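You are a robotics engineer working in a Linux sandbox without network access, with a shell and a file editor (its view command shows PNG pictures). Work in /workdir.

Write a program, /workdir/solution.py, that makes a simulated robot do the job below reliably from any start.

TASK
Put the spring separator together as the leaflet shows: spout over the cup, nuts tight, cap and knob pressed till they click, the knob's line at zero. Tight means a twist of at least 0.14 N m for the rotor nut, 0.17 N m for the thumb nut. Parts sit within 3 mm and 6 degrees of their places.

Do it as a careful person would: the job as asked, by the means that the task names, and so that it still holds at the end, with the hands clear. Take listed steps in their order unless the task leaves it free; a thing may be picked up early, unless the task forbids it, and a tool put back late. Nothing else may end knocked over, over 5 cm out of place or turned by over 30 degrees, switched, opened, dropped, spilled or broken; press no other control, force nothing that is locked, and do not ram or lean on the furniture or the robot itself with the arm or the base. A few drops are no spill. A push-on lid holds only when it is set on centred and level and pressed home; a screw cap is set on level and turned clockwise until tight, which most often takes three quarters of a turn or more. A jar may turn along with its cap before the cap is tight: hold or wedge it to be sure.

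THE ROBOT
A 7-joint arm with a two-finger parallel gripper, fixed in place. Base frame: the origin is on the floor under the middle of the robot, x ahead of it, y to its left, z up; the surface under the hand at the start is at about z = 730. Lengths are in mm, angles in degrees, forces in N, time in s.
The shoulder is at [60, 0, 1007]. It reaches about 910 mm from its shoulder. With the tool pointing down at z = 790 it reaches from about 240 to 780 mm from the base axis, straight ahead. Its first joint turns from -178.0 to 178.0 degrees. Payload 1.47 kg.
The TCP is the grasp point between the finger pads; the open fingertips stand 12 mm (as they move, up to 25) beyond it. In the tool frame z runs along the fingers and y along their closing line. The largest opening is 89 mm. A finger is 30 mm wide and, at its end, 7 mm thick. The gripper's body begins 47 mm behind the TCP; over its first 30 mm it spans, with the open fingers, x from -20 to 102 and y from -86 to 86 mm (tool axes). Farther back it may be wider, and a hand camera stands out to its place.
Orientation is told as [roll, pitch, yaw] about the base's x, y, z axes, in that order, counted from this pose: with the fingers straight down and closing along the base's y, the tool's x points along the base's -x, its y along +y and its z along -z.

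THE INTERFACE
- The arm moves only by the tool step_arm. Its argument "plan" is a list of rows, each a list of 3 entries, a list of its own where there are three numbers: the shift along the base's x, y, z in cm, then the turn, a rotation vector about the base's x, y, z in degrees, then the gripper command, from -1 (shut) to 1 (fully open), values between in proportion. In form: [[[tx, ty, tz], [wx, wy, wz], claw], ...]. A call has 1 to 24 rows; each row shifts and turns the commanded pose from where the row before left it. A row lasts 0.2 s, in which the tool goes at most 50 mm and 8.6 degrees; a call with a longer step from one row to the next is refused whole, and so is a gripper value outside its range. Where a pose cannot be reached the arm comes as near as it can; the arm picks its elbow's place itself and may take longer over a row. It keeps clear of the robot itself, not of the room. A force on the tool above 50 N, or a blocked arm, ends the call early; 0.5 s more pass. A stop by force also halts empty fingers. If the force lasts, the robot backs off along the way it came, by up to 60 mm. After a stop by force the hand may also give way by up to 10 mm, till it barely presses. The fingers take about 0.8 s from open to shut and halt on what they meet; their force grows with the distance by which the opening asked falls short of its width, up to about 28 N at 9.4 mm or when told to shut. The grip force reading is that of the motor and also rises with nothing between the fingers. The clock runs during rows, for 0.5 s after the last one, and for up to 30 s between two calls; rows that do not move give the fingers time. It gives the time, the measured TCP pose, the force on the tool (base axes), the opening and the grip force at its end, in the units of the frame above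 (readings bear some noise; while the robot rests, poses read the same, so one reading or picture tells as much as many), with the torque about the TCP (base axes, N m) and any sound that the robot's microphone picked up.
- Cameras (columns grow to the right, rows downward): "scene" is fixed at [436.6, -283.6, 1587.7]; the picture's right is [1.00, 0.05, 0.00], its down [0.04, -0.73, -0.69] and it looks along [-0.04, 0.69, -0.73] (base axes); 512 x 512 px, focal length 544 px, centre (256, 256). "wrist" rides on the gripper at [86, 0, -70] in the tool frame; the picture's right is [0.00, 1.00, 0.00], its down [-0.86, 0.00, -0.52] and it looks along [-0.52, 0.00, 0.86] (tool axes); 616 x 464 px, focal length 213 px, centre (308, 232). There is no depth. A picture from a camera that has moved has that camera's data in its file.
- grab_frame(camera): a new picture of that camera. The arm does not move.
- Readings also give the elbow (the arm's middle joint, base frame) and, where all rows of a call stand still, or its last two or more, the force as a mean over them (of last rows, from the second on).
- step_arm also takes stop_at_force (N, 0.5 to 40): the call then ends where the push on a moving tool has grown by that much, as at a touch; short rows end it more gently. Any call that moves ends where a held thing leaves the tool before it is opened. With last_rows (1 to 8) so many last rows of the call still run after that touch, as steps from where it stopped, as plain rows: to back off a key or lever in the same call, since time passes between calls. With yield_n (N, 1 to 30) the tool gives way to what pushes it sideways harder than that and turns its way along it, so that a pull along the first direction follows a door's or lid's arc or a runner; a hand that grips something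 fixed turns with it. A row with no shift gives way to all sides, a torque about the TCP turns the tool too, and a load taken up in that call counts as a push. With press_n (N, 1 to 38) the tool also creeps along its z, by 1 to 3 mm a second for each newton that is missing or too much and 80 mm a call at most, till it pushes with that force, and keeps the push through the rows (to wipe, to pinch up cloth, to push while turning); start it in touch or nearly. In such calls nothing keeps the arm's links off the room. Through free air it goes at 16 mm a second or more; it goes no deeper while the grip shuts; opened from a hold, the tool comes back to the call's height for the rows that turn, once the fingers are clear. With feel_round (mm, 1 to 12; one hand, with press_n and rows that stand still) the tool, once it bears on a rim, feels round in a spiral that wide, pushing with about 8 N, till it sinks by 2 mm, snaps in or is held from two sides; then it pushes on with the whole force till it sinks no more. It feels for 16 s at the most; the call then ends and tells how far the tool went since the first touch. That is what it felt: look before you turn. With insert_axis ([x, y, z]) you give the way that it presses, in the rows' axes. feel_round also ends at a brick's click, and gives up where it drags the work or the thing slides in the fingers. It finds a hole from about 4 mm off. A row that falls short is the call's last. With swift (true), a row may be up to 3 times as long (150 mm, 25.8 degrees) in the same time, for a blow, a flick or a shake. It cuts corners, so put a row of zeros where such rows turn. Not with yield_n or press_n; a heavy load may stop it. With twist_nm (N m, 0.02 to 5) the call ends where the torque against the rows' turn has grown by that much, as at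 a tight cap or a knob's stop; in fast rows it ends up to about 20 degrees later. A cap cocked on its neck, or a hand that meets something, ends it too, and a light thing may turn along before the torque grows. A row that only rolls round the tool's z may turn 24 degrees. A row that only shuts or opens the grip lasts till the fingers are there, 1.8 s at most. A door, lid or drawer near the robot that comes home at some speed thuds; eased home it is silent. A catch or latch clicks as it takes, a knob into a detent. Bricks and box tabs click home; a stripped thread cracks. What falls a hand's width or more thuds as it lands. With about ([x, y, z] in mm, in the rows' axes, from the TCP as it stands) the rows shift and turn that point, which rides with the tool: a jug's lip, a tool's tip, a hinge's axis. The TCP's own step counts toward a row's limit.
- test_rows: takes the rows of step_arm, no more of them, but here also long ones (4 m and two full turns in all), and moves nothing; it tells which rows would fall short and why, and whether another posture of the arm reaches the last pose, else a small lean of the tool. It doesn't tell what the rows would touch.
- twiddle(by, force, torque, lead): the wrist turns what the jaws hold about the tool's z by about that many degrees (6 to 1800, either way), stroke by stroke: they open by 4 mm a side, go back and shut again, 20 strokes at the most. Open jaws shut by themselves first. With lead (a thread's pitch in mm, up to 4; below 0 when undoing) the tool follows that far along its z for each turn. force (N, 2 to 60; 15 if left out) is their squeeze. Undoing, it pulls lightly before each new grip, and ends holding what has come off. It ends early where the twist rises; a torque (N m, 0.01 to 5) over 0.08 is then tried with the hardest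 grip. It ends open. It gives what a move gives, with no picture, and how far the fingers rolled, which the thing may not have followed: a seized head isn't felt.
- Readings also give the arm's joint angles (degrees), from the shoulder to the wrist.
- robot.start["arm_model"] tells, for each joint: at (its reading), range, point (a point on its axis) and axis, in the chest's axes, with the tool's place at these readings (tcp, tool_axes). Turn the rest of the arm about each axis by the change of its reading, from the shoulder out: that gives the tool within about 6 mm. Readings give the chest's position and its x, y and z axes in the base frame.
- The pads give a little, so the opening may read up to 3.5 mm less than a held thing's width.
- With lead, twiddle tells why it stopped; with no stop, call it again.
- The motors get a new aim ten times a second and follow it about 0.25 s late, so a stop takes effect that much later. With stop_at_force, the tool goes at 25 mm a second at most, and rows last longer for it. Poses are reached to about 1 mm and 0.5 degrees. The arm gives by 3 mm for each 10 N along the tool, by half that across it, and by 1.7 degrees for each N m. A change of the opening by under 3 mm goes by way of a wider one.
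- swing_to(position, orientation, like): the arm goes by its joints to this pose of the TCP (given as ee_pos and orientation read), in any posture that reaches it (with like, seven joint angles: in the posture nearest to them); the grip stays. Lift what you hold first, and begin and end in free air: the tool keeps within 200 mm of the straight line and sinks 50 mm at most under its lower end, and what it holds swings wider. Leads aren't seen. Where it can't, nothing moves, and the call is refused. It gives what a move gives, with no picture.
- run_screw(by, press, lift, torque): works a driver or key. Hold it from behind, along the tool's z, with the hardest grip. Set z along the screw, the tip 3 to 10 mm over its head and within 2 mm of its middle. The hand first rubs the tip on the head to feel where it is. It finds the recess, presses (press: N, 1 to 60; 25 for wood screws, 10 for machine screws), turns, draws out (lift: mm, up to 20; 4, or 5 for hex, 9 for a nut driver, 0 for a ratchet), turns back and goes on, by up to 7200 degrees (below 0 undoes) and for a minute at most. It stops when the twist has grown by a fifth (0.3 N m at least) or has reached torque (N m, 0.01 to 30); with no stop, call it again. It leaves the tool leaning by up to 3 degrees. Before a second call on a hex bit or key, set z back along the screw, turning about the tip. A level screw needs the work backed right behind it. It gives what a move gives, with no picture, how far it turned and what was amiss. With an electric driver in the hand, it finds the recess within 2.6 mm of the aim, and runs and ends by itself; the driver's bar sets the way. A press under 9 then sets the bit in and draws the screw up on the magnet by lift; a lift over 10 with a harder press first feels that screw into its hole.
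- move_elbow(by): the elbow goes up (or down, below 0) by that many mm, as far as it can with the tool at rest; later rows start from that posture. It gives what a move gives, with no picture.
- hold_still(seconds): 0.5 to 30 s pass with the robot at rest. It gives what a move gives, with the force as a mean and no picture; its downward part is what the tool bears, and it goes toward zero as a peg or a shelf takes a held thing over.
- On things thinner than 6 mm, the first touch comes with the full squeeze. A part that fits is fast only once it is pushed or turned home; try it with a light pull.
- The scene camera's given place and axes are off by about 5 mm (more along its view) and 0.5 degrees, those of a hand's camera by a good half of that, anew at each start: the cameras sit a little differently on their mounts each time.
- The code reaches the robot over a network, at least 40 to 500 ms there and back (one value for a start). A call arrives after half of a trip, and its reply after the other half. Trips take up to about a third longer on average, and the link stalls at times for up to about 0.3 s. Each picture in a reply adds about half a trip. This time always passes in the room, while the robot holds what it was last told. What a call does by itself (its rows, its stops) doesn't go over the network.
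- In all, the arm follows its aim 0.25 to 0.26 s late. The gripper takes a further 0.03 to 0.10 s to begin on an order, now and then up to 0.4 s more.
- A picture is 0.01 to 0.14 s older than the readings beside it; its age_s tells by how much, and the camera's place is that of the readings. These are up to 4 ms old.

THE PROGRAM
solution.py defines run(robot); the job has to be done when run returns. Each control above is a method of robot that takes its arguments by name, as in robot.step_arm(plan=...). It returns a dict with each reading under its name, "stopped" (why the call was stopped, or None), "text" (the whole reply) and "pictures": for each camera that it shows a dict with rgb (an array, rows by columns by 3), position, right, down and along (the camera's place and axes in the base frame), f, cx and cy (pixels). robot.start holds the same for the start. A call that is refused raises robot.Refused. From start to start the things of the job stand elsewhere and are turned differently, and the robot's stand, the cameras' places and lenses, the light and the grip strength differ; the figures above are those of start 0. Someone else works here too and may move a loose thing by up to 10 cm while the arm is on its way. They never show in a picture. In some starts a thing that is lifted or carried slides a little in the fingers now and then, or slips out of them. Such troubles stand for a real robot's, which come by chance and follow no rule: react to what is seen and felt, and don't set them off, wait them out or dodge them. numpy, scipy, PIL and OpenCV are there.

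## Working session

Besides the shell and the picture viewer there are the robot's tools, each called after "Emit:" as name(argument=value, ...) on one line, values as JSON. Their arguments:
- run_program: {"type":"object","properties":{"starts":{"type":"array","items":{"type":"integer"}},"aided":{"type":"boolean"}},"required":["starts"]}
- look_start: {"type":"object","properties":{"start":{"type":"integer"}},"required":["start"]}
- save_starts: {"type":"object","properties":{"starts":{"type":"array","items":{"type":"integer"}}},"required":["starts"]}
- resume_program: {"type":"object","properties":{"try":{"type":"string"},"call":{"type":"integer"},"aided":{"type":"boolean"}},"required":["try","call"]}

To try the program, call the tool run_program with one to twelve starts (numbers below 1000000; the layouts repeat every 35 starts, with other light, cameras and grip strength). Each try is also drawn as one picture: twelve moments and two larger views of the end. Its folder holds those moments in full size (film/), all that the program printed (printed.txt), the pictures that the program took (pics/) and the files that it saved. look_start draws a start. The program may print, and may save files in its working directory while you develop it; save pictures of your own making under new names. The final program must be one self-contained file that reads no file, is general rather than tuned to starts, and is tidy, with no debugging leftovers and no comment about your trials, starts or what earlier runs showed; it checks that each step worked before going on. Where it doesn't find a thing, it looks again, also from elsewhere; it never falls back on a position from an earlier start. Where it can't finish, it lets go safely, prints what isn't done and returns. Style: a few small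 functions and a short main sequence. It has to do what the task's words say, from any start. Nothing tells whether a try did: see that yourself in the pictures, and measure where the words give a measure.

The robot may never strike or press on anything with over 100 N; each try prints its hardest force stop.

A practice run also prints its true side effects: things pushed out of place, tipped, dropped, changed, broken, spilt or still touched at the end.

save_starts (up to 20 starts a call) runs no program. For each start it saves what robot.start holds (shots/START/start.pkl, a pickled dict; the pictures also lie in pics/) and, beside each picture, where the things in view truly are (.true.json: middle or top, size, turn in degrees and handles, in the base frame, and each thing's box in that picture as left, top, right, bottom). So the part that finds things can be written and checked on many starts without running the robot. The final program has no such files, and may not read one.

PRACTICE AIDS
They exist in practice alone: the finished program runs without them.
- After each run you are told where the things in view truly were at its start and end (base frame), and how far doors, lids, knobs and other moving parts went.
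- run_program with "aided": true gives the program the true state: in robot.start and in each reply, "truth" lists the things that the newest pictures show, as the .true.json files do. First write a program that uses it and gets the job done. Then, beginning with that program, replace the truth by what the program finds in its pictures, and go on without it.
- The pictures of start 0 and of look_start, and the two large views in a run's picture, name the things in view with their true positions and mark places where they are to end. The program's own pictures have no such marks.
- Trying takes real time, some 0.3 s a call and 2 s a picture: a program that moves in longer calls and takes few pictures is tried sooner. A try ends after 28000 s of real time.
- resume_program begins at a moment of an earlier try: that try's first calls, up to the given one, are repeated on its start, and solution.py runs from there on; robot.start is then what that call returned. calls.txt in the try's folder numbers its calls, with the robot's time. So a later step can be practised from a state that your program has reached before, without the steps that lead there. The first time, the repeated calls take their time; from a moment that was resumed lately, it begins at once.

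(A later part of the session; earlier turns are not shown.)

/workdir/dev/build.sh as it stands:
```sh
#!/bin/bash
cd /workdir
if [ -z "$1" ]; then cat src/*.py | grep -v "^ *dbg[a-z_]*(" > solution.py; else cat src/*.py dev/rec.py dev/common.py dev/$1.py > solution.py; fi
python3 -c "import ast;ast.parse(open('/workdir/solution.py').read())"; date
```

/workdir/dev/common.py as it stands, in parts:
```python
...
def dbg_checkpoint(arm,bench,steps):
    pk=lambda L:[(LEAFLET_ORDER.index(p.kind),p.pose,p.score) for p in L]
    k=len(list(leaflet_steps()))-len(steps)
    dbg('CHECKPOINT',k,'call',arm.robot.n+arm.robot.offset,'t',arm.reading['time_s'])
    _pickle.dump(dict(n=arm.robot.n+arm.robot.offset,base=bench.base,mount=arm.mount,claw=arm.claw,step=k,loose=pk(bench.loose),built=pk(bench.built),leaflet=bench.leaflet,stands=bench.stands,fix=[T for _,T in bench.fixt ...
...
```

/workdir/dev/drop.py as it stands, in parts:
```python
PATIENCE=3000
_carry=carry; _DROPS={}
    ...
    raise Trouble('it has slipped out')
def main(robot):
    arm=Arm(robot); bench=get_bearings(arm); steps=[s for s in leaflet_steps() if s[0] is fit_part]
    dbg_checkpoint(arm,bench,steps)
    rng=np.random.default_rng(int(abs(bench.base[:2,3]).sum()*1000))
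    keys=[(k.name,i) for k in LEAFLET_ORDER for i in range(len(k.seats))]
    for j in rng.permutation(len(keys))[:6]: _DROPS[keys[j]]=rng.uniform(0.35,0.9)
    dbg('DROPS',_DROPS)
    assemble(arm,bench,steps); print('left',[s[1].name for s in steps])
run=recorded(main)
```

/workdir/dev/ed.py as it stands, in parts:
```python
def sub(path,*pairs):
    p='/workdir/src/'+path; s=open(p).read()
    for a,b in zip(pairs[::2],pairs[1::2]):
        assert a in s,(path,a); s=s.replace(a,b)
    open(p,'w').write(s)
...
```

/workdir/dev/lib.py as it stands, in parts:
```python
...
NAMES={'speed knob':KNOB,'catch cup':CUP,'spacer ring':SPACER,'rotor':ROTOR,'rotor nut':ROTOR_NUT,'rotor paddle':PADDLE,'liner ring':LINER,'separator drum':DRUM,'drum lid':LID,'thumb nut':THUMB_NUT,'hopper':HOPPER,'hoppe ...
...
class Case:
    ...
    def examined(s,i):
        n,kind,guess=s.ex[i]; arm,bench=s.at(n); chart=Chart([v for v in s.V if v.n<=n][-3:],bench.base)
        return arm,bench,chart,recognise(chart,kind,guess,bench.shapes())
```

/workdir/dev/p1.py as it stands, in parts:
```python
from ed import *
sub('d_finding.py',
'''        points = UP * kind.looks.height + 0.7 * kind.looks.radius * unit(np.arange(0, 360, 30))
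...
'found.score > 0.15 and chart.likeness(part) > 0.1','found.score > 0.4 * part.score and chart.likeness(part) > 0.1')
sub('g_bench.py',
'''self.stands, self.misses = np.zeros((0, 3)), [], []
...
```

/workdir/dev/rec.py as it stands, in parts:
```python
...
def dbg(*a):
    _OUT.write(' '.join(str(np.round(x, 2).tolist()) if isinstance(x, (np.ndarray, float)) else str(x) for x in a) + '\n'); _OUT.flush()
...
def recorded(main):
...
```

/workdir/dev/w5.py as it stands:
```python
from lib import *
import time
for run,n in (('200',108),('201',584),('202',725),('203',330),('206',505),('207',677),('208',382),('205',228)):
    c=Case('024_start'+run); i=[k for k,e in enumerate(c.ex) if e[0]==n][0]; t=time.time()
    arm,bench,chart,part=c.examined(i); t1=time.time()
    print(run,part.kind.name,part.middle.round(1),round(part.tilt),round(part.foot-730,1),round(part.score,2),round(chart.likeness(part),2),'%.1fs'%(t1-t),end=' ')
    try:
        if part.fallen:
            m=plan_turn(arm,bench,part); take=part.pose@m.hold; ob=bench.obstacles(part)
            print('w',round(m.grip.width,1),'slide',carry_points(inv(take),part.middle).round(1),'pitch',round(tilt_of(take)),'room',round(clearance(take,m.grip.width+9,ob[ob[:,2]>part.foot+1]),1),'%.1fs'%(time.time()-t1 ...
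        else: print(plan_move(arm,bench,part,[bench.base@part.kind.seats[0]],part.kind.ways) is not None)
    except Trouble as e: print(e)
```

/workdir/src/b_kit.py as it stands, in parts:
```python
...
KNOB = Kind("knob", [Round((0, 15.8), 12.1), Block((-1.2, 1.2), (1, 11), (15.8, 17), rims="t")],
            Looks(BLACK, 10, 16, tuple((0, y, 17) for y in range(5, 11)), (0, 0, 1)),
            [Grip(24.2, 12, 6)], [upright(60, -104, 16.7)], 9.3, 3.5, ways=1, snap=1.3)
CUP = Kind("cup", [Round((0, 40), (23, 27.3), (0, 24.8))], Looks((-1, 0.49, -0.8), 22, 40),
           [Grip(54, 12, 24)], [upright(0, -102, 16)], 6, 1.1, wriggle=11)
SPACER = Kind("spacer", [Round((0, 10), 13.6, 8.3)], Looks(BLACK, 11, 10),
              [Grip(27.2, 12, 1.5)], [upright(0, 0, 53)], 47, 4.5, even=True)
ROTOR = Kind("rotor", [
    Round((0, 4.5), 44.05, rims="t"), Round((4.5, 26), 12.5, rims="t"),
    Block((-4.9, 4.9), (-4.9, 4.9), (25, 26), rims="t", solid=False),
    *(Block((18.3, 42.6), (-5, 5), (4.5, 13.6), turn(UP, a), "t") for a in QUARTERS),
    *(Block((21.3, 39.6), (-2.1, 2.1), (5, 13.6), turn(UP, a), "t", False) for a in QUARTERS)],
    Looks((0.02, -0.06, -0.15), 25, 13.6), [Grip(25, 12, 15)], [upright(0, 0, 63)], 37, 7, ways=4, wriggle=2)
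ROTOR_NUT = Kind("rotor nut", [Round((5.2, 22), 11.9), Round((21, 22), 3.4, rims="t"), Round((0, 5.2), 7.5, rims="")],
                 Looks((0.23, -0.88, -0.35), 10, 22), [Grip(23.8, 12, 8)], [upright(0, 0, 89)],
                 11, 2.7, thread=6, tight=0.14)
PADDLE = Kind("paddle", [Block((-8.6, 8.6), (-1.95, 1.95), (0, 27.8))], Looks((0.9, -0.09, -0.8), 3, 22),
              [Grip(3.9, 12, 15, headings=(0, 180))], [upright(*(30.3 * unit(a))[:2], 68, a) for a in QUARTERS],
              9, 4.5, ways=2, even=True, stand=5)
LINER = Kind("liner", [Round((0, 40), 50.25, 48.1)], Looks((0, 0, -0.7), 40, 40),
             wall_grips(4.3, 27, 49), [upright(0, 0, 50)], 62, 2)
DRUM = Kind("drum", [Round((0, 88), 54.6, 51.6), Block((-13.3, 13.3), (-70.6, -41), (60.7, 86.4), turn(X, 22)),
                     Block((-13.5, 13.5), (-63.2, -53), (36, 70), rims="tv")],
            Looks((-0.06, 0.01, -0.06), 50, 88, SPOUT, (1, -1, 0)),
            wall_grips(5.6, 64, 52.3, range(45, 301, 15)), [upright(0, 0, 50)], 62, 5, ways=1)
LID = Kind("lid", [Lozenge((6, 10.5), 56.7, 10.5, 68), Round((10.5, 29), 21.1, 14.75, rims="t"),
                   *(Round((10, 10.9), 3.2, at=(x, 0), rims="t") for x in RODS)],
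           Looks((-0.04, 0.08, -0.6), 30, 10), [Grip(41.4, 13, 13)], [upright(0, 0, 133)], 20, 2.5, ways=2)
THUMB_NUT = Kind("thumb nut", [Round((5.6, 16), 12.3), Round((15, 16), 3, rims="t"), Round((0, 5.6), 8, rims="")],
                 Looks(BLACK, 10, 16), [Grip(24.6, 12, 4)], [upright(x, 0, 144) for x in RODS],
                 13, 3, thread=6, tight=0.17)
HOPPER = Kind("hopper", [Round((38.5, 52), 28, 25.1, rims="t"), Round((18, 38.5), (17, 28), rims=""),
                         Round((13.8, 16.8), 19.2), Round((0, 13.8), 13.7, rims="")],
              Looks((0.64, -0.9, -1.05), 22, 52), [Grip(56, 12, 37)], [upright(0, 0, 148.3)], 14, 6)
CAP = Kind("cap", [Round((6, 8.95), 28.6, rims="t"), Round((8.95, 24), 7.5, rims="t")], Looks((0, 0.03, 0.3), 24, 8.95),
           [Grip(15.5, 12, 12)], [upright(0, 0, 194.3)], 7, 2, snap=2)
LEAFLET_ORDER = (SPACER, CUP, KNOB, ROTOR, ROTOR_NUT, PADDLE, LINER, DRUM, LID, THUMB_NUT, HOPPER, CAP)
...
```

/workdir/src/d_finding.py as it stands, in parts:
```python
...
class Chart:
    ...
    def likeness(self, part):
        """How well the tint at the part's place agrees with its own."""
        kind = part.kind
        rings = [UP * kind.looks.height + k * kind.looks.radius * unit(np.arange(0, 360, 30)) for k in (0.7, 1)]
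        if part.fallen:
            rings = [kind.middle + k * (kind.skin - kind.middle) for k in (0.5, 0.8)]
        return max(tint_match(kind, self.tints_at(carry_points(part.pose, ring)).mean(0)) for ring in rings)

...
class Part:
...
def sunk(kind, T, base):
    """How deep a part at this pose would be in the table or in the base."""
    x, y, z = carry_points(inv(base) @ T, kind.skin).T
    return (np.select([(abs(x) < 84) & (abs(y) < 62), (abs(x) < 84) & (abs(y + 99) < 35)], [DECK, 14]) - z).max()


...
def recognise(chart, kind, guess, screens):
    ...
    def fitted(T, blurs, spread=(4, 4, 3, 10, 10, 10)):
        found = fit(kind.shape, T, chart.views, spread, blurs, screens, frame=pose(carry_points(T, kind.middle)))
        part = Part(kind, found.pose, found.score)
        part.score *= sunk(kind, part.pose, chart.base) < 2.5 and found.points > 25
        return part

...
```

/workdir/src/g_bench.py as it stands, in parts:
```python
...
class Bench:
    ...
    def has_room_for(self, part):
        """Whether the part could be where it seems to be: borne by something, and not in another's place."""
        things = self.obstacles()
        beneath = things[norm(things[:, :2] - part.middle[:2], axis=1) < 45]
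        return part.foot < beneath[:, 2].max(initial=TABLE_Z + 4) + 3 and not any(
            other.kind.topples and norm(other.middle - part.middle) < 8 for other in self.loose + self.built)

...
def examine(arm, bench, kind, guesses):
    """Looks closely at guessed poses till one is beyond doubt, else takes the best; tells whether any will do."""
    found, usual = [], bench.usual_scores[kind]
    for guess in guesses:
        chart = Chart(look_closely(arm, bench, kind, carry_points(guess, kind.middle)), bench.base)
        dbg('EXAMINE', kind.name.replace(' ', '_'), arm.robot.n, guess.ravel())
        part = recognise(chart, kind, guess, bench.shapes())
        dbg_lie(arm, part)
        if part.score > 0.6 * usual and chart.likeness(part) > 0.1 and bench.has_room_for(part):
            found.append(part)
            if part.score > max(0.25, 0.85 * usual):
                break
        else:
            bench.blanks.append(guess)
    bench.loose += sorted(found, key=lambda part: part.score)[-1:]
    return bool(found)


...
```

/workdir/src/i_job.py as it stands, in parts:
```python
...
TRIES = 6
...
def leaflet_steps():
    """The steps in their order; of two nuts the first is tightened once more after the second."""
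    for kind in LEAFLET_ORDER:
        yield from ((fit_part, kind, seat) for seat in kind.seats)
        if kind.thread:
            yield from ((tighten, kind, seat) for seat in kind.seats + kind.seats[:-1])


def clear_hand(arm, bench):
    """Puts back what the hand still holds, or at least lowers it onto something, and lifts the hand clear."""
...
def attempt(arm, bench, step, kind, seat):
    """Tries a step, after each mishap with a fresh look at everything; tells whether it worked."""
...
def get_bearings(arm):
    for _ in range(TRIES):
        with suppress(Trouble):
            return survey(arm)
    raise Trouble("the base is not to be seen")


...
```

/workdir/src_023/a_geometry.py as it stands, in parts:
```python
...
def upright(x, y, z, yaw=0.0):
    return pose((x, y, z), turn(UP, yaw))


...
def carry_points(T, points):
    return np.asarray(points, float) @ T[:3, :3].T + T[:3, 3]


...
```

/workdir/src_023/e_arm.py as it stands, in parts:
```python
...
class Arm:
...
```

```bash
cd /workdir; cat > dev/e_9.py <<'E'
from ed import *
sub('d_finding.py',
'''        part.score *= sunk(kind, part.pose, chart.base) < 2.5 and found.points > 25
''','''        part.score *= sunk(kind, part.pose, chart.base) < 2.5 and found.points > 25 and chart.likeness(part) > 0.1
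''')
sub('g_bench.py','part.score > 0.6 * usual and chart.likeness(part) > 0.1 and bench','part.score > 0.6 * usual and bench')
E
dev/py e_9.py; dev/py w5.py; cat > dev/w8.py <<'E'
# regression of recognise on recorded examines that had truth
from lib import *
import sys
for run in sys.argv[1:]:
    c=Case(run); out=[]; seen=[]
    for i,(n,kind,guess) in enumerate(c.ex):
        if any(k is kind and norm(g[:3,3]-guess[:3,3])<12 for k,g in seen): continue
        seen.append((kind,guess)); tr=[t for v in c.V if n-12<v.n<=n for t in v.truth if NAMES.get(t['name']) is kind]
        arm,bench,chart,part=c.examined(i)
        ok=part.score>.6*bench.usual_scores[kind] and bench.has_room_for(part)
        t=min(tr,key=lambda t:norm(t['centre']-part.middle)) if tr else None
        near=tr and min(norm((t['centre']-carry_points(guess,kind.middle))[:2]) for t in tr)<25
        good=t and norm(t['centre']-part.middle)<4
        if ok or near: out.append(f"{n} {kind.name} {'ok' if ok and good else 'FALSE' if ok else 'MISS'} {part.score:.2f}" + (f" t{t['tilt']}/{part.tilt:.0f}" if t and abs(t['tilt']-part.tilt)>6 else ''))
    print(run[-3:],' | '.join(out),flush=True)
E
(dev/py w8.py 024_start201 024_start202 024_start203 024_start205 024_start209 > /tmp/a.txt &  dev/py w8.py 024_start204 024_start206 024_start207 024_start208 > /tmp/b.txt; wait); cat /tmp/a.txt /tmp/b.txt
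```

```text
200 cup [564.7 347.8 755.9] 86 0.2 0.55 0.43 2.9s w 43.8 slide [-0.  -0.2 13.1] pitch 0 room 18.4 0.2s
201 knob [549.4 324.6 741.9] 90 -0.1 0.64 0.86 2.7s w 24.2 slide [-5.7 -0.  23.7] pitch 32 room 8.9 0.7s
202 thumb nut [353.3 460.8 738.6] 179 0.4 0.67 0.83 2.2s w 24.6 slide [ 0.   0.  16.7] pitch 0 room 0.9 1.3s
203 paddle [284.4 354.3 731.5] 90 -0.7 0.72 1.0 4.3s w 17.3 slide [ 5.  -0.  22.8] pitch 0 room 5.5 0.4s
206 paddle [392.4 525.1 782.4] 90 50.2 0.61 0.85 3.9s w 27.8 slide [ 5.  -0.  22.4] pitch 0 room 2.7 0.8s
207 paddle [362.2 489.  783.5] 90 50.2 0.46 0.93 3.3s w 17.6 slide [-9.   0.  21.7] pitch 0 room 5.9 0.8s
208 paddle [527.9 461.  782.6] 92 49.7 0.6 0.97 3.9s w 27.9 slide [ 5.   0.  21.8] pitch 0 room -0.3 0.6s
205 rotor [524.8 480.9 811.4] 33 46.4 0.58 0.95 3.0s True
Still running in the background as job /tmp/bash_jobs.1000/c5b42873a999 (pid 9560).bash:  9570 Killed                     dev/py w8.py 024_start204 024_start206 024_start207 024_start208 > /tmp/b.txt
```

```bash
kill -- -$(cat /tmp/bash_jobs.1000/c5b42873a999/pid); cat /tmp/a.txt /tmp/b.txt; free -m | head -2
```

```text
201 171 knob ok 0.61 | 347 knob ok 0.62 | 364 thumb nut MISS 0.54 | 394 knob ok 0.62
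202 117 knob ok 0.75 | 272 paddle ok 0.75 | 304 paddle ok 0.77 | 335 paddle ok 0.72 t180/0 | 455 paddle FALSE 0.40 t0/12 | 474 paddle ok 0.70 | 659 lid ok 0.63 | 725 thumb nut ok 0.67
204 111 cup ok 0.61 | 198 knob ok 0.59 | 337 paddle ok 0.60 | 413 paddle ok 0.65 | 531 paddle ok 0.54
               total        used        free      shared  buff/cache   available
Mem:            3984        1683        2352          13         146        2301
```

```bash
cd /workdir; python3 - <<'E'
s=open('dev/drop.py').read()
s=s[:s.index('def main(robot):')]+'''def main(robot):
    global TRIES
    arm=Arm(robot); bench=get_bearings(arm); steps=[s for s in leaflet_steps() if s[0] is fit_part]
    dbg_checkpoint(arm,bench,steps); TRIES=4
    rng=np.random.default_rng(int(abs(bench.base[:2,3]).sum()*1000))
    odds={SPACER:.25,CUP:.1,KNOB:.15,ROTOR:.15,ROTOR_NUT:.3,PADDLE:.25,LINER:.5,DRUM:.5,LID:.6,THUMB_NUT:.35,HOPPER:.6,CAP:.7}
    for k in LEAFLET_ORDER:
        for i in range(len(k.seats)):
            if rng.random()<odds[k]: _DROPS[(k.name,i)]=rng.uniform(0.3,0.85)
    dbg('DROPS',_DROPS); lost=[]
    while steps:
        _,kind,seat=steps[0]
        if not attempt(arm,bench,*steps[0]):
            lost.append(kind.name); dbg('LOST',kind.name)
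            if kind in (SPACER,ROTOR,DRUM,LID,HOPPER) or arm.reading['time_s']>arm.deadline: break
            clear_hand(arm,bench)
            bench.loose=[p for p in bench.loose if not p.fallen]; bench.built.append(Part(kind,upright(0,-900,0),.5))
        steps.pop(0); dbg_checkpoint(arm,bench,steps)
    print('lost',lost)
run=recorded(main)
'''
open('dev/drop.py','w').write(s.replace('PATIENCE=3000','PATIENCE=2400'))
E
dev/build.sh drop
```

```text
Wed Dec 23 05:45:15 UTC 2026
```

Emit:
run_program(starts=[210,211,212,213,214,215,216,217,218,219], aided=true)

```text
start 210: the program ran to its end; ended at 2402 s after 1156 calls; force stops 0; side effects: sep drum is still touched; picture: runs/025_start210/film.png
truly, at the start (base frame, mm): spacer ring middle [137.0, 445.0, 735.0], turned -168.0 degrees; rotor middle [237.0, 615.0, 743.0], turned -148.0 degrees; rotor paddle middle [323.0, 230.0, 749.0], turned 50.0 degrees; rotor paddle middle [347.0, 209.0, 749.0], turned 50.0 degrees; rotor paddle middle [372.0, 189.0, 749.0], turned 50.0 degrees; rotor paddle middle [396.0, 168.0, 749.0], turned 50.0 degrees; liner ring middle [91.0, 677.0, 750.0], turned 150.0 degrees; catch cup middle [393.0, 306.0, 750.0], turned 94.0 degrees; separator drum middle [187.0, 799.0, 774.0], turned -128.0 degrees; drum lid middle [661.0, 379.0, 744.0], turned 177.0 degrees; hopper middle [584.0, 257.0, 756.0], turned -43.0 degrees; rotor nut middle [31.0, 562.0, 741.0], turned -153.0 degrees; thumb nut middle [486.0, 369.0, 738.0], turned 100.0 degrees; thumb nut middle [507.0, 425.0, 738.0], turned 177.0 degrees; hopper cap middle [483.0, 217.0, 742.0], turned 30.0 degrees; speed knob middle [529.0, 318.0, 738.0], turned -46.0 degrees
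truly, at the end (base frame, mm): rotor middle [403.0, 523.0, 806.0], turned -134.0 degrees; rotor paddle middle [425.0, 545.0, 812.0], turned 46.0 degrees; rotor paddle middle [382.0, 502.0, 812.0], turned 45.0 degrees; rotor paddle middle [425.0, 502.0, 812.0], turned -44.0 degrees; rotor paddle middle [381.0, 545.0, 812.0], turned 136.0 degrees; liner ring middle [212.0, 629.0, 750.0], turned 152.0 degrees; catch cup middle [331.0, 451.0, 766.0], turned 110.0 degrees; separator drum middle [386.0, 509.0, 845.0], turned -45.0 degrees; drum lid middle [661.0, 379.0, 744.0], turned 177.0 degrees; hopper middle [584.0, 257.0, 756.0], turned -43.0 degrees; rotor nut middle [354.0, 550.0, 791.0], turned -109.0 degrees; thumb nut middle [486.0, 369.0, 738.0], turned 100.0 degrees; thumb nut middle [507.0, 425.0, 738.0], turned 177.0 degrees; hopper cap middle [483.0, 217.0, 742.0], turned 30.0 degrees; speed knob middle [372.0, 407.0, 755.0], turned -46.0 degrees; separator base middle [377.0, 498.0, 808.0], turned -45.0 degrees
knob: it has slipped out
rotor nut: it has slipped out
rotor nut: it lies where the hand cannot turn it over
rotor nut: it lies where the hand cannot turn it over
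rotor nut: it is out of the hand's reach
paddle: it has slipped out
paddle: it has slipped out
liner: it has slipped out
liner: it does not go in
liner: it does not go in
liner: it does not go in
drum: it does not go in
drum: the time is up
drum: the time is up
drum: the time is up
lost ['rotor nut', 'liner', 'drum']

start 211: the program ran to its end; ended at 991 s after 461 calls; force stops 0; side effects: none; picture: runs/025_start211/film.png
truly, at the start (base frame, mm): spacer ring middle [237.0, 549.0, 735.0], turned -21.0 degrees; rotor middle [220.0, 770.0, 743.0], turned 20.0 degrees; rotor paddle middle [325.0, 284.0, 749.0], turned 27.0 degrees; rotor paddle middle [339.0, 255.0, 749.0], turned 27.0 degrees; rotor paddle middle [354.0, 227.0, 749.0], turned 27.0 degrees; rotor paddle middle [369.0, 198.0, 749.0], turned 27.0 degrees; liner ring middle [100.0, 622.0, 750.0], turned 27.0 degrees; catch cup middle [460.0, 292.0, 750.0], turned -123.0 degrees; separator drum middle [350.0, 706.0, 774.0], turned 135.0 degrees; drum lid middle [681.0, 392.0, 744.0], turned -36.0 degrees; hopper middle [623.0, 240.0, 756.0], turned -48.0 degrees; rotor nut middle [215.0, 498.0, 741.0], turned 88.0 degrees; thumb nut middle [539.0, 358.0, 738.0], turned -33.0 degrees; thumb nut middle [592.0, 317.0, 738.0], turned 23.0 degrees; hopper cap middle [513.0, 232.0, 742.0], turned -35.0 degrees; speed knob middle [472.0, 81.0, 738.0], turned -68.0 degrees
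truly, at the end (base frame, mm): spacer ring middle [439.0, 488.0, 788.0], turned -5.0 degrees; rotor middle [293.0, 709.0, 831.0], turned 29.0 degrees; rotor paddle middle [325.0, 284.0, 749.0], turned 27.0 degrees; rotor paddle middle [339.0, 255.0, 749.0], turned 27.0 degrees; rotor paddle middle [354.0, 227.0, 749.0], turned 27.0 degrees; rotor paddle middle [369.0, 198.0, 749.0], turned 27.0 degrees; liner ring middle [100.0, 622.0, 750.0], turned 27.0 degrees; catch cup middle [366.0, 416.0, 766.0], turned -79.0 degrees; separator drum middle [350.0, 706.0, 774.0], turned 135.0 degrees; drum lid middle [681.0, 392.0, 744.0], turned -36.0 degrees; hopper middle [623.0, 240.0, 756.0], turned -48.0 degrees; rotor nut middle [215.0, 498.0, 741.0], turned 88.0 degrees; thumb nut middle [539.0, 358.0, 738.0], turned -33.0 degrees; thumb nut middle [592.0, 317.0, 738.0], turned 23.0 degrees; hopper cap middle [513.0, 232.0, 742.0], turned -35.0 degrees; speed knob middle [407.0, 372.0, 755.0], turned -44.0 degrees
knob: it is not where it was
rotor: it has slipped out
rotor: it is nowhere to be seen
rotor: it is nowhere to be seen
rotor: it is nowhere to be seen
lost ['rotor']

start 212: the program ran to its end; ended at 2403 s after 1127 calls; force stops 0; side effects: sep nut on the floor; picture: runs/025_start212/film.png
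truly, at the start (base frame, mm): spacer ring middle [309.0, 622.0, 735.0], turned -44.0 degrees; rotor middle [330.0, 429.0, 743.0], turned -138.0 degrees; rotor paddle middle [394.0, 360.0, 749.0], turned 27.0 degrees; rotor paddle middle [408.0, 332.0, 749.0], turned 27.0 degrees; rotor paddle middle [423.0, 303.0, 749.0], turned 27.0 degrees; rotor paddle middle [437.0, 275.0, 749.0], turned 27.0 degrees; liner ring middle [118.0, 704.0, 750.0], turned 87.0 degrees; catch cup middle [464.0, 398.0, 750.0], turned -44.0 degrees; separator drum middle [342.0, 759.0, 774.0], turned -60.0 degrees; drum lid middle [678.0, 514.0, 744.0], turned -26.0 degrees; hopper middle [625.0, 378.0, 756.0], turned -42.0 degrees; rotor nut middle [182.0, 563.0, 741.0], turned 63.0 degrees; thumb nut middle [515.0, 436.0, 738.0], turned -25.0 degrees; thumb nut middle [555.0, 414.0, 738.0], turned -33.0 degrees; hopper cap middle [526.0, 325.0, 742.0], turned -34.0 degrees; speed knob middle [589.0, 281.0, 738.0], turned 169.0 degrees
truly, at the end (base frame, mm): rotor middle [474.0, 594.0, 806.0], turned -135.0 degrees; liner ring middle [472.0, 594.0, 800.0], turned 88.0 degrees; catch cup middle [401.0, 522.0, 766.0], turned -23.0 degrees; separator drum middle [457.0, 578.0, 824.0], turned 137.0 degrees; drum lid middle [473.0, 593.0, 877.0], turned -45.0 degrees; hopper middle [625.0, 378.0, 756.0], turned -42.0 degrees; thumb nut middle [425.0, 642.0, 883.0], turned 75.0 degrees; hopper cap middle [526.0, 325.0, 742.0], turned -34.0 degrees; speed knob middle [442.0, 478.0, 755.0], turned -44.0 degrees; separator leaflet middle [664.0, 829.0, 863.0], turned -46.0 degrees; separator base middle [448.0, 569.0, 808.0], turned -45.0 degrees
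spacer: it has slipped out
cup: it has slipped out
rotor: it has slipped out
rotor nut: it has slipped out
paddle: it has slipped out
paddle: the fingers missed it
paddle: it has slipped out
liner: it has slipped out
drum: it has slipped out
lid: it has slipped out
thumb nut: it has slipped out
thumb nut: the time is up
thumb nut: the time is up
thumb nut: the time is up
lost ['thumb nut']

start 213: the program ran to its end; ended at 1468 s after 710 calls; force stops 0; side effects: none; picture: runs/025_start213/film.png
truly, at the start (base frame, mm): spacer ring middle [330.0, 357.0, 735.0], turned -27.0 degrees; rotor middle [342.0, 212.0, 743.0], turned 9.0 degrees; rotor paddle middle [461.0, 35.0, 749.0], turned 41.0 degrees; rotor paddle middle [482.0, 11.0, 749.0], turned 41.0 degrees; rotor paddle middle [503.0, -13.0, 749.0], turned 41.0 degrees; rotor paddle middle [524.0, -37.0, 749.0], turned 41.0 degrees; liner ring middle [220.0, 632.0, 750.0], turned 55.0 degrees; catch cup middle [448.0, 119.0, 750.0], turned -39.0 degrees; separator drum middle [349.0, 508.0, 774.0], turned 45.0 degrees; drum lid middle [749.0, 238.0, 744.0], turned -45.0 degrees; hopper middle [691.0, 88.0, 756.0], turned -51.0 degrees; rotor nut middle [127.0, 363.0, 741.0], turned -139.0 degrees; thumb nut middle [642.0, 218.0, 738.0], turned -153.0 degrees; thumb nut middle [576.0, 191.0, 738.0], turned -31.0 degrees; hopper cap middle [581.0, 80.0, 742.0], turned -40.0 degrees; speed knob middle [614.0, 5.0, 738.0], turned -10.0 degrees
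truly, at the end (base frame, mm): rotor middle [510.0, 346.0, 806.0], turned -46.0 degrees; rotor paddle middle [487.0, 325.0, 812.0], turned 45.0 degrees; liner ring middle [509.0, 346.0, 800.0], turned -19.0 degrees; catch cup middle [437.0, 274.0, 766.0], turned -46.0 degrees; separator drum middle [493.0, 331.0, 824.0], turned -45.0 degrees; drum lid middle [510.0, 346.0, 877.0], turned -45.0 degrees; hopper middle [509.0, 346.0, 904.0], turned -21.0 degrees; thumb nut middle [558.0, 298.0, 883.0], turned -122.0 degrees; thumb nut middle [461.0, 394.0, 883.0], turned 29.0 degrees; hopper cap middle [510.0, 346.0, 937.0], turned -26.0 degrees; speed knob middle [479.0, 230.0, 755.0], turned -47.0 degrees; separator base middle [484.0, 320.0, 808.0], turned -45.0 degrees; separator leaflet middle [646.0, 592.0, 863.0], turned -38.0 degrees; paddle rest middle [491.0, 0.0, 736.0], turned -49.0 degrees
cup: it has slipped out
rotor nut: it has slipped out
lid: it has slipped out
thumb nut: it has slipped out
lost []

start 214: the program ran to its end; ended at 354 s after 151 calls; force stops 0; side effects: none; picture: runs/025_start214/film.png
truly, at the start (base frame, mm): spacer ring middle [207.0, 380.0, 735.0], turned 0.0 degrees; rotor middle [173.0, 598.0, 743.0], turned -33.0 degrees; rotor paddle middle [272.0, 325.0, 749.0], turned 47.0 degrees; rotor paddle middle [296.0, 303.0, 749.0], turned 47.0 degrees; rotor paddle middle [319.0, 281.0, 749.0], turned 47.0 degrees; rotor paddle middle [343.0, 260.0, 749.0], turned 47.0 degrees; liner ring middle [89.0, 708.0, 750.0], turned 104.0 degrees; catch cup middle [416.0, 336.0, 750.0], turned -55.0 degrees; separator drum middle [260.0, 756.0, 774.0], turned 57.0 degrees; drum lid middle [579.0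, 470.0, 744.0], turned -128.0 degrees; hopper middle [393.0, 205.0, 756.0], turned -155.0 degrees; rotor nut middle [64.0, 525.0, 741.0], turned -170.0 degrees; thumb nut middle [455.0, 406.0, 738.0], turned 141.0 degrees; thumb nut middle [474.0, 368.0, 738.0], turned -45.0 degrees; hopper cap middle [494.0, 307.0, 742.0], turned -46.0 degrees; speed knob middle [439.0, 271.0, 738.0], turned -67.0 degrees
truly, at the end (base frame, mm): spacer ring middle [251.0, 443.0, 735.0], turned 16.0 degrees; rotor middle [173.0, 598.0, 743.0], turned -33.0 degrees; rotor paddle middle [272.0, 325.0, 749.0], turned 47.0 degrees; rotor paddle middle [296.0, 303.0, 749.0], turned 47.0 degrees; rotor paddle middle [319.0, 281.0, 749.0], turned 47.0 degrees; rotor paddle middle [343.0, 260.0, 749.0], turned 47.0 degrees; liner ring middle [89.0, 708.0, 750.0], turned 104.0 degrees; catch cup middle [416.0, 336.0, 750.0], turned -55.0 degrees; separator drum middle [260.0, 756.0, 774.0], turned 57.0 degrees; drum lid middle [579.0, 470.0, 744.0], turned -128.0 degrees; hopper middle [393.0, 205.0, 756.0], turned -155.0 degrees; rotor nut middle [64.0, 525.0, 741.0], turned -170.0 degrees; thumb nut middle [455.0, 406.0, 738.0], turned 141.0 degrees; thumb nut middle [474.0, 368.0, 738.0], turned -45.0 degrees; hopper cap middle [494.0, 307.0, 742.0], turned -46.0 degrees; speed knob middle [439.0, 271.0, 738.0], turned -67.0 degrees
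spacer: it has slipped out
spacer: the fingers missed it
^^^^^^^^
  File "solution.py", line 1716, in recover
    take_stock(arm, bench, [find_base(arm, bench)] + look_round(arm, bench), last_place)
    ~~~~~~~~~~^^^^^^^^^^^^^^^^^^^^^^^^^^^^^^^^^^^^^^^^^^^^^^^^^^^^^^^^^^^^^^^^^^^^^^^^^^
  File "solution.py", line 1245, in take_stock
    examine(arm, bench, kind, guess_places(chart, bench, kind, last_place))
    ~~~~~~~^^^^^^^^^^^^^^^^^^^^^^^^^^^^^^^^^^^^^^^^^^^^^^^^^^^^^^^^^^^^^^^^
  File "solution.py", line 1204, in examine
    chart = Chart(look_closely(arm, bench, kind, carry_points(guess, kind.middle)), bench.base)
  File "solution.py", line 522, in __init__
    logs -= np.median(view.sample(uv[view.sees(uv)], logs), 0)
                      ~~~~~~~~~~~^^^^^^^^^^^^^^^^^^^^^^^^^
  File "solution.py", line 388, in sample
    grid = uv.astype(np.float32).reshape(-1, uv.shape[-2], 2)
ValueError: cannot reshape array of size 0 into shape (0,2)

start 215: the program ran to its end; ended at 1602 s after 750 calls; force stops 0; side effects: none; picture: runs/025_start215/film.png
truly, at the start (base frame, mm): spacer ring middle [238.0, 477.0, 735.0], turned -179.0 degrees; rotor middle [287.0, 586.0, 743.0], turned 155.0 degrees; rotor paddle middle [482.0, 268.0, 749.0], turned 23.0 degrees; rotor paddle middle [494.0, 239.0, 749.0], turned 23.0 degrees; rotor paddle middle [507.0, 209.0, 749.0], turned 23.0 degrees; rotor paddle middle [520.0, 180.0, 749.0], turned 23.0 degrees; liner ring middle [197.0, 700.0, 750.0], turned -58.0 degrees; catch cup middle [390.0, 368.0, 750.0], turned 16.0 degrees; separator drum middle [393.0, 737.0, 774.0], turned -94.0 degrees; drum lid middle [728.0, 457.0, 744.0], turned -11.0 degrees; hopper middle [698.0, 284.0, 756.0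], turned -135.0 degrees; rotor nut middle [88.0, 643.0, 741.0], turned -145.0 degrees; thumb nut middle [497.0, 376.0, 738.0], turned -38.0 degrees; thumb nut middle [572.0, 431.0, 738.0], turned -46.0 degrees; hopper cap middle [557.0, 320.0, 742.0], turned -47.0 degrees; speed knob middle [603.0, 279.0, 738.0], turned 36.0 degrees
truly, at the end (base frame, mm): rotor middle [509.0, 559.0, 806.0], turned 135.0 degrees; rotor paddle middle [487.0, 537.0, 812.0], turned 45.0 degrees; rotor paddle middle [530.0, 580.0, 812.0], turned 45.0 degrees; rotor paddle middle [530.0, 536.0, 812.0], turned -45.0 degrees; rotor paddle middle [487.0, 580.0, 812.0], turned 135.0 degrees; liner ring middle [509.0, 559.0, 800.0], turned -57.0 degrees; catch cup middle [437.0, 487.0, 766.0], turned 15.0 degrees; separator drum middle [255.0, 558.0, 776.0], turned 28.0 degrees; drum lid middle [728.0, 457.0, 744.0], turned -11.0 degrees; hopper middle [698.0, 284.0, 756.0], turned -135.0 degrees; rotor nut middle [136.0, 916.0, 743.0], turned 170.0 degrees; thumb nut middle [497.0, 376.0, 738.0], turned -38.0 degrees; thumb nut middle [572.0, 431.0, 738.0], turned -46.0 degrees; hopper cap middle [557.0, 320.0, 742.0], turned -47.0 degrees; speed knob middle [478.0, 443.0, 755.0], turned -45.0 degrees; separator base middle [483.0, 533.0, 808.0], turned -45.0 degrees
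rotor: it does not sit right
rotor nut: it has slipped out
rotor nut: it lies where the hand cannot turn it over
rotor nut: it lies where the hand cannot turn it over
rotor nut: it is not where it was set down
drum: it is not where it was
drum: it is nowhere to be seen
drum: the fingers missed it
drum: the fingers missed it
lost ['rotor nut', 'drum']

start 216: the program ran to its end; ended at 1434 s after 639 calls; force stops 0; side effects: none; picture: runs/025_start216/film.png
truly, at the start (base frame, mm): spacer ring middle [247.0, 365.0, 735.0], turned 147.0 degrees; rotor middle [236.0, 541.0, 743.0], turned -8.0 degrees; rotor paddle middle [346.0, 245.0, 749.0], turned 38.0 degrees; rotor paddle middle [366.0, 220.0, 749.0], turned 38.0 degrees; rotor paddle middle [386.0, 195.0, 749.0], turned 38.0 degrees; rotor paddle middle [406.0, 170.0, 749.0], turned 38.0 degrees; liner ring middle [67.0, 585.0, 750.0], turned -158.0 degrees; catch cup middle [433.0, 299.0, 750.0], turned -45.0 degrees; separator drum middle [338.0, 685.0, 774.0], turned -176.0 degrees; drum lid middle [634.0, 383.0, 744.0], turned -32.0 degrees; hopper middle [598.0, 200.0, 756.0], turned -41.0 degrees; rotor nut middle [140.0, 495.0, 741.0], turned -21.0 degrees; thumb nut middle [495.0, 360.0, 738.0], turned 105.0 degrees; thumb nut middle [548.0, 312.0, 738.0], turned 131.0 degrees; hopper cap middle [514.0, 246.0, 742.0], turned -131.0 degrees; speed knob middle [472.0, 105.0, 738.0], turned -37.0 degrees
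truly, at the end (base frame, mm): rotor middle [438.0, 488.0, 806.0], turned -46.0 degrees; rotor paddle middle [460.0, 509.0, 812.0], turned 44.0 degrees; rotor paddle middle [416.0, 467.0, 812.0], turned 45.0 degrees; rotor paddle middle [417.0, 510.0, 812.0], turned 135.0 degrees; rotor paddle middle [459.0, 466.0, 812.0], turned -46.0 degrees; liner ring middle [439.0, 488.0, 800.0], turned -158.0 degrees; catch cup middle [366.0, 416.0, 766.0], turned -19.0 degrees; separator drum middle [423.0, 472.0, 824.0], turned -46.0 degrees; drum lid middle [578.0, 420.0, 744.0], turned -140.0 degrees; hopper middle [598.0, 200.0, 756.0], turned -41.0 degrees; rotor nut middle [438.0, 488.0, 831.0], turned -13.0 degrees; thumb nut middle [495.0, 360.0, 738.0], turned 105.0 degrees; thumb nut middle [548.0, 312.0, 738.0], turned 131.0 degrees; hopper cap middle [514.0, 246.0, 742.0], turned -131.0 degrees; speed knob middle [407.0, 372.0, 755.0], turned -44.0 degrees; separator base middle [413.0, 463.0, 808.0], turned -45.0 degrees
lid: it has slipped out
lid: it is nowhere to be seen
lid: it is nowhere to be seen
lid: it is nowhere to be seen
lost ['lid']

start 217: the program ran to its end; ended at 783 s after 338 calls; force stops 0; side effects: none; picture: runs/025_start217/film.png
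truly, at the start (base frame, mm): spacer ring middle [203.0, 412.0, 735.0], turned -2.0 degrees; rotor middle [258.0, 623.0, 743.0], turned -29.0 degrees; rotor paddle middle [288.0, 349.0, 749.0], turned 44.0 degrees; rotor paddle middle [311.0, 326.0, 749.0], turned 44.0 degrees; rotor paddle middle [333.0, 303.0, 749.0], turned 44.0 degrees; rotor paddle middle [355.0, 280.0, 749.0], turned 44.0 degrees; liner ring middle [64.0, 633.0, 750.0], turned 49.0 degrees; catch cup middle [409.0, 337.0, 750.0], turned -35.0 degrees; separator drum middle [177.0, 761.0, 774.0], turned 160.0 degrees; drum lid middle [619.0, 397.0, 744.0], turned -37.0 degrees; hopper middle [430.0, 136.0, 756.0], turned 57.0 degrees; rotor nut middle [112.0, 487.0, 741.0], turned -13.0 degrees; thumb nut middle [460.0, 400.0, 738.0], turned -58.0 degrees; thumb nut middle [474.0, 299.0, 738.0], turned -31.0 degrees; hopper cap middle [390.0, 222.0, 742.0], turned 145.0 degrees; speed knob middle [534.0, 222.0, 738.0], turned -86.0 degrees
truly, at the end (base frame, mm): spacer ring middle [403.0, 524.0, 788.0], turned 13.0 degrees; rotor middle [258.0, 623.0, 743.0], turned -29.0 degrees; rotor paddle middle [288.0, 349.0, 749.0], turned 44.0 degrees; rotor paddle middle [311.0, 326.0, 749.0], turned 44.0 degrees; rotor paddle middle [333.0, 303.0, 749.0], turned 44.0 degrees; rotor paddle middle [355.0, 280.0, 749.0], turned 44.0 degrees; liner ring middle [64.0, 633.0, 750.0], turned 49.0 degrees; catch cup middle [331.0, 451.0, 766.0], turned -20.0 degrees; separator drum middle [177.0, 761.0, 774.0], turned 160.0 degrees; drum lid middle [619.0, 397.0, 744.0], turned -37.0 degrees; hopper middle [430.0, 136.0, 756.0], turned 57.0 degrees; rotor nut middle [95.0, 550.0, 741.0], turned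 -14.0 degrees; thumb nut middle [460.0, 400.0, 738.0], turned -58.0 degrees; thumb nut middle [474.0, 299.0, 738.0], turned -31.0 degrees; hopper cap middle [390.0, 222.0, 742.0], turned 145.0 degrees; speed knob middle [462.0, 363.0, 738.0], turned 86.0 degrees
knob: it has slipped out
knob: it lies where the hand cannot turn it over
^^^^^^^^
  File "solution.py", line 1716, in recover
    take_stock(arm, bench, [find_base(arm, bench)] + look_round(arm, bench), last_place)
    ~~~~~~~~~~^^^^^^^^^^^^^^^^^^^^^^^^^^^^^^^^^^^^^^^^^^^^^^^^^^^^^^^^^^^^^^^^^^^^^^^^^^
  File "solution.py", line 1245, in take_stock
    examine(arm, bench, kind, guess_places(chart, bench, kind, last_place))
    ~~~~~~~^^^^^^^^^^^^^^^^^^^^^^^^^^^^^^^^^^^^^^^^^^^^^^^^^^^^^^^^^^^^^^^^
  File "solution.py", line 1204, in examine
    chart = Chart(look_closely(arm, bench, kind, carry_points(guess, kind.middle)), bench.base)
  File "solution.py", line 522, in __init__
    logs -= np.median(view.sample(uv[view.sees(uv)], logs), 0)
                      ~~~~~~~~~~~^^^^^^^^^^^^^^^^^^^^^^^^^
  File "solution.py", line 388, in sample
    grid = uv.astype(np.float32).reshape(-1, uv.shape[-2], 2)
ValueError: cannot reshape array of size 0 into shape (0,2)

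start 218: the program ran to its end; ended at 2400 s after 1122 calls; force stops 0; side effects: none; picture: runs/025_start218/film.png
truly, at the start (base frame, mm): spacer ring middle [96.0, 564.0, 735.0], turned -15.0 degrees; rotor middle [201.0, 664.0, 743.0], turned -50.0 degrees; rotor paddle middle [200.0, 355.0, 749.0], turned 49.0 degrees; rotor paddle middle [225.0, 334.0, 749.0], turned 49.0 degrees; rotor paddle middle [249.0, 313.0, 749.0], turned 49.0 degrees; rotor paddle middle [273.0, 292.0, 749.0], turned 49.0 degrees; liner ring middle [-6.0, 646.0, 750.0], turned -42.0 degrees; catch cup middle [295.0, 358.0, 750.0], turned -132.0 degrees; separator drum middle [272.0, 776.0, 774.0], turned 40.0 degrees; drum lid middle [614.0, 450.0, 744.0], turned -54.0 degrees; hopper middle [536.0, 276.0, 756.0], turned -41.0 degrees; rotor nut middle [92.0, 484.0, 741.0], turned 111.0 degrees; thumb nut middle [479.0, 500.0, 738.0], turned -52.0 degrees; thumb nut middle [489.0, 432.0, 738.0], turned 101.0 degrees; hopper cap middle [360.0, 301.0, 742.0], turned -50.0 degrees; speed knob middle [468.0, 213.0, 738.0], turned 132.0 degrees
truly, at the end (base frame, mm): rotor middle [368.0, 559.0, 806.0], turned 45.0 degrees; rotor paddle middle [389.0, 537.0, 812.0], turned -46.0 degrees; rotor paddle middle [323.0, 504.0, 755.0], turned 44.0 degrees; rotor paddle middle [390.0, 580.0, 812.0], turned 45.0 degrees; liner ring middle [367.0, 559.0, 800.0], turned -46.0 degrees; catch cup middle [296.0, 487.0, 766.0], turned -130.0 degrees; separator drum middle [353.0, 544.0, 824.0], turned -44.0 degrees; drum lid middle [368.0, 559.0, 877.0], turned -45.0 degrees; hopper middle [499.0, 401.0, 756.0], turned 32.0 degrees; rotor nut middle [367.0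, 559.0, 831.0], turned 151.0 degrees; thumb nut middle [319.0, 607.0, 883.0], turned -60.0 degrees; thumb nut middle [416.0, 511.0, 883.0], turned 152.0 degrees; hopper cap middle [360.0, 301.0, 742.0], turned -50.0 degrees; speed knob middle [336.0, 443.0, 755.0], turned -44.0 degrees; separator base middle [342.0, 533.0, 808.0], turned -45.0 degrees; paddle rest middle [237.0, 323.0, 736.0], turned -41.0 degrees
cup: it is not where it was
paddle: it has slipped out
paddle: it is nowhere to be seen
paddle: it lies where the hand cannot turn it over
paddle: it is out of the hand's reach
paddle: it is nowhere to be seen
liner: it has slipped out
lid: it has slipped out
lid: it is nowhere to be seen
hopper: it has slipped out
hopper: the time is up
hopper: the time is up
hopper: the time is up
lost ['paddle', 'hopper']

start 219: the program ran to its end; ended at 1483 s after 636 calls; force stops 0; side effects: none; picture: runs/025_start219/film.png
truly, at the start (base frame, mm): spacer ring middle [212.0, 427.0, 735.0], turned 146.0 degrees; rotor middle [150.0, 640.0, 743.0], turned 129.0 degrees; rotor paddle middle [355.0, 289.0, 749.0], turned 29.0 degrees; rotor paddle middle [371.0, 261.0, 749.0], turned 29.0 degrees; rotor paddle middle [386.0, 233.0, 749.0], turned 29.0 degrees; rotor paddle middle [402.0, 205.0, 749.0], turned 29.0 degrees; liner ring middle [-14.0, 689.0, 750.0], turned -68.0 degrees; catch cup middle [328.0, 379.0, 750.0], turned -49.0 degrees; separator drum middle [236.0, 806.0, 774.0], turned -4.0 degrees; drum lid middle [534.0, 506.0, 744.0], turned -30.0 degrees; hopper middle [497.0, 356.0, 756.0], turned -57.0 degrees; rotor nut middle [85.0, 527.0, 741.0], turned -63.0 degrees; thumb nut middle [391.0, 473.0, 738.0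], turned -109.0 degrees; thumb nut middle [461.0, 431.0, 738.0], turned -40.0 degrees; hopper cap middle [397.0, 338.0, 742.0], turned 46.0 degrees; speed knob middle [463.0, 264.0, 738.0], turned 10.0 degrees
truly, at the end (base frame, mm): rotor middle [333.0, 594.0, 806.0], turned 135.0 degrees; rotor paddle middle [310.0, 572.0, 812.0], turned 45.0 degrees; rotor paddle middle [354.0, 573.0, 812.0], turned -45.0 degrees; rotor paddle middle [354.0, 615.0, 812.0], turned 43.0 degrees; rotor paddle middle [312.0, 616.0, 812.0], turned 135.0 degrees; liner ring middle [332.0, 593.0, 800.0], turned -82.0 degrees; catch cup middle [260.0, 522.0, 766.0], turned -49.0 degrees; separator drum middle [145.0, 714.0, 776.0], turned -70.0 degrees; drum lid middle [534.0, 506.0, 744.0], turned -30.0 degrees; hopper middle [497.0, 356.0, 756.0], turned -57.0 degrees; rotor nut middle [332.0, 594.0, 831.0], turned -27.0 degrees; thumb nut middle [391.0, 473.0, 738.0], turned -109.0 degrees; thumb nut middle [461.0, 431.0, 738.0], turned -40.0 degrees; hopper cap middle [397.0, 338.0, 742.0], turned 46.0 degrees; speed knob middle [301.0, 478.0, 755.0], turned -46.0 degrees; separator base middle [307.0, 569.0, 808.0], turned -45.0 degrees
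cup: it has slipped out
drum: it has slipped out
drum: it is nowhere to be seen
drum: it is nowhere to be seen
drum: it is nowhere to be seen
lost ['drum']
```

```bash
cd /workdir; cat > dev/u.sh <<'E'
#!/bin/bash
# u.sh RUN from-regex N : compact events from the first match on
awk -v a="$2" '$0~a{p=1} p' /workdir/runs/$1/dbg.txt | grep "^EXAM\|^RECOG\|TRUTH-lie\|^TROUBLE\|^PLAN\|^DROP \|^see\|^gap\|^SEATED\|TRUTH-seat" | awk '$1=="EXAMINE"{printf "EX %s %d,%d,%d\n",$3,$7,$11,$15; next} $1=="RECOGNISED"&&$(NF-1)<0.25{getline; print "-"; next} {print}' | head -$3 | sed 's/, /,/g; s/RECOGNISED/REC/; s/   TRUTH-lie/T/; s/\([0-9]\.[0-9]\)[0-9]\([],]\)/\1\2/g' | tr '\n' '|' | cut -c1-${4:-900}; echo
E
chmod +x dev/u.sh; for s in 210 211 212 213 214 215 216 217 218 219; do echo -n "$s: "; grep "^DROP \|^LOST" runs/025_start$s/dbg.txt | sed 's/\.0//g; s/, /,/g; s/DROP //' | tr '\n' ' '; echo; done
echo 214; dev/u.sh 025_start214 "^DROP spacer" 14; echo 217; dev/u.sh 025_start217 "^DROP knob" 18;  echo 210; dev/u.sh 025_start210 "^DROP rotor_nut" 24 1100; echo 215; dev/u.sh 025_start215 "^PLAN rotor [0-9]" 14; dev/u.sh 025_start215 "^PLAN drum" 28 1200; echo 216;  dev/u.sh 025_start216 "^DROP lid" 10; echo 219;  dev/u.sh 025_start219 "^DROP drum" 10; echo 212;  dev/u.sh 025_start212 "^DROP drum" 12
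```

```text
210: knob [74,-98,106] rotor_nut [-23,-9,194] LOST rotor nut paddle [101,-49,159] paddle [111,-93,115] liner [-174,-56,258] LOST liner LOST drum 
211: rotor [-211,51,153] LOST rotor 
212: spacer [-86,-52,168] cup [57,-116,119] rotor [-0,-17,217] rotor_nut [-159,-178,54] paddle [68,-91,122] drum [-100,-13,297] lid [97,47,207] thumb_nut [87,-20,203] LOST thumb nut 
213: cup [45,-133,79] lid [93,49,204] thumb_nut [88,15,201] 
214: spacer [-1,-121,109] 
215: rotor_nut [-54,-17,208] LOST rotor nut LOST drum 
216: lid [15,8,204] LOST lid 
217: knob [163,-97,65] 
218: paddle [32,-51,158] LOST paddle liner [-196,-107,169] lid [97,52,205] hopper [144,-12,237] LOST hopper 
219: cup [27,-107,112] drum [-192,34,281] LOST drum 
214
DROP spacer [-1.0,-121.0,109.0]|TROUBLE it has slipped out|EX 77 264,457,730|REC spacer [264.2,456.1,743.5] 53.54 -0.37 0.54 0.95|T [-0.2,-0.1,0.4] tilt 53 54 yaw -2.0 -41|PLAN turn spacer 53.54 53.54 0.0 0.0 -111.26 -10.0 24.18 [221.5,427.0,740.9]|gap 0.2 24.18|TROUBLE the fingers missed it|EX 120 251,442,730|REC spacer [251.4,442.2,735.0] 0.0 0.0 0.47 0.99|T [-0.4,0.7,0.0] tilt 0 0 yaw 16.0 0|EX 135 76,536,729|-|

217
DROP knob [163.0,-97.0,65.0]|TROUBLE it has slipped out|EX 116 436,453,871|REC knob [424.7,465.7,875.9] 90.2 133.84 0.27 0.55|T [37.2,-102.7,-137.9] tilt 180 90 yaw 86.0 53|EX 132 535,683,725|REC knob [511.1,649.0,753.3] 105.57 9.79 0.42 0.49|T [-49.1,-286.0,-15.3] tilt 180 106 yaw 86.0 -135|EX 148 124,499,725|-|EX 163 567,644,735|REC knob [537.1,626.7,772.6] 92.66 30.23 0.42 0.59|T [-75.1,-263.7,-34.6] tilt 180 93 yaw 86.0 143|EX 179 275,450,725|REC knob [295.3,425.2,752.9] 92.08 10.55 0.25 0.23|T [166.6,-62.2,-14.9] tilt 180 92 yaw 86.0 -45|EX 222 532,615,747|REC knob [532.8,619.5,750.4] 105.56 6.82 0.47 0.55|

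210
DROP rotor_nut [-23.0,-9.0,194.0]|TROUBLE it has slipped out|EX 231 403,523,819|-|EX 248 368,541,869|-|EX 265 117,849,723|REC rotor nut [145.0,837.0,764.1] 86.26 21.9 0.75 0.17|T [208.9,-288.0,26.8] tilt 0 86 yaw -109.0 144|TROUBLE it lies where the hand cannot turn it over|EX 298 116,850,723|-|EX 313 568,259,733|REC rotor nut [579.9,257.4,743.9] 111.13 -1.07 0.47 0.12|T [-225.9,291.5,47.0] tilt 0 111 yaw -109.0 -97|EX 330 615,251,745|-|EX 347 369,542,869|-|TROUBLE it lies where the hand cannot turn it over|EX 382 564,259,745|REC rotor nut [574.1,251.3,757.9] 72.11 14.82 0.26 0.18|T [-220.1,297.6,33.0] tilt 0 72 yaw -109.0 -169|EX 398 582,220,745|

215
PLAN rotor 4.0 0.0 45.0 40.96 38.76|see rotor [-0.3,0.3] 0.08 0.0 0.77 0.74 370|see rotor [0.3,-0.2] -0.04 0.0 0.68 0.74 297|gap 25.1 25|   TRUTH-seat [0.3,0.0,-0.0] yaw 4.0 tilt 0 0.0|SEATED rotor [-0.1,0.1,-0.0] 4.34 0.49 0.71 0.74 303|SEATED rotor [0.0,0.0,0.1] 4.36 0.32 0.74 0.74 1032|TROUBLE it does not sit right|EX 153 508,559,793|REC rotor [508.7,559.2,805.9] 0.2 62.79 0.72 0.94|T [0.2,-0.2,0.0] tilt 0 0 yaw 139.0 -41|PLAN rotor 4.0 0.0 135.0 43.07 38.76|see rotor [0.0,-0.0] -0.07 0.0 0.77 0.72 365|see rotor [-0.0,-0.0] -0.05 0.0 0.66 0.72 291|

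PLAN drum 0.0 52.3 60.0 -104.57 -32.71|see drum [2.8,-2.9] -4.74 0.0 0.01 0.37 363|TROUBLE it is not where it was|EX 671 483,487,778|-|TROUBLE it is nowhere to be seen|EX 703 508,559,780|-|PLAN drum 0.0 52.3 60.0 -71.71 -32.71|see drum [-2.2,2.1] 4.49 0.0 0.15 0.21 333|see drum [-3.7,-2.1] 1.04 0.0 0.12 0.21 264|gap 0.0 5.6|TROUBLE the fingers missed it|EX 742 508,559,780|-|PLAN drum 0.0 -52.3 135.0 74.52 35.36|see drum [-1.3,2.0] -5.62 0.0 0.23 0.24 373|see drum [1.5,-0.7] -1.93 0.0 0.12 0.24 279|gap 0.0 5.6|TROUBLE the fingers missed it|

216
DROP lid [15.0,8.0,204.0]|TROUBLE it has slipped out|EX 354 438,487,863|REC lid [440.9,486.3,851.8] 34.42 82.77 0.34 0.66|T [137.1,-66.3,-107.8] tilt 180 34 yaw -140.0 136|EX 371 576,420,730|-|EX 414 440,375,778|-|EX 430 438,487,863|

219
DROP drum [-192.0,34.0,281.0]|TROUBLE it has slipped out|EX 417 329,485,778|-|TROUBLE it is nowhere to be seen|EX 450 332,594,780|-|EX 466 430,533,778|-|EX 509 332,594,780|

212
DROP drum [-100.0,-13.0,297.0]|TROUBLE it has slipped out|EX 805 473,594,780|-|EX 821 194,843,730|-|PLAN drum 32.0 -52.3 120.0 15.89 15.97|see drum [-0.4,0.5] 0.02 0.0 0.25 0.23 352|see drum [0.6,0.0] -0.49 0.0 0.24 0.23 327|gap 6.3 5.6|   TRUTH-seat [1.0,-44.7,-0.0] yaw -178.6 tilt 180 0.0|SEATED drum [-1.0,0.3,0.9] 1.06 0.81 0.48 0.23 282|
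```

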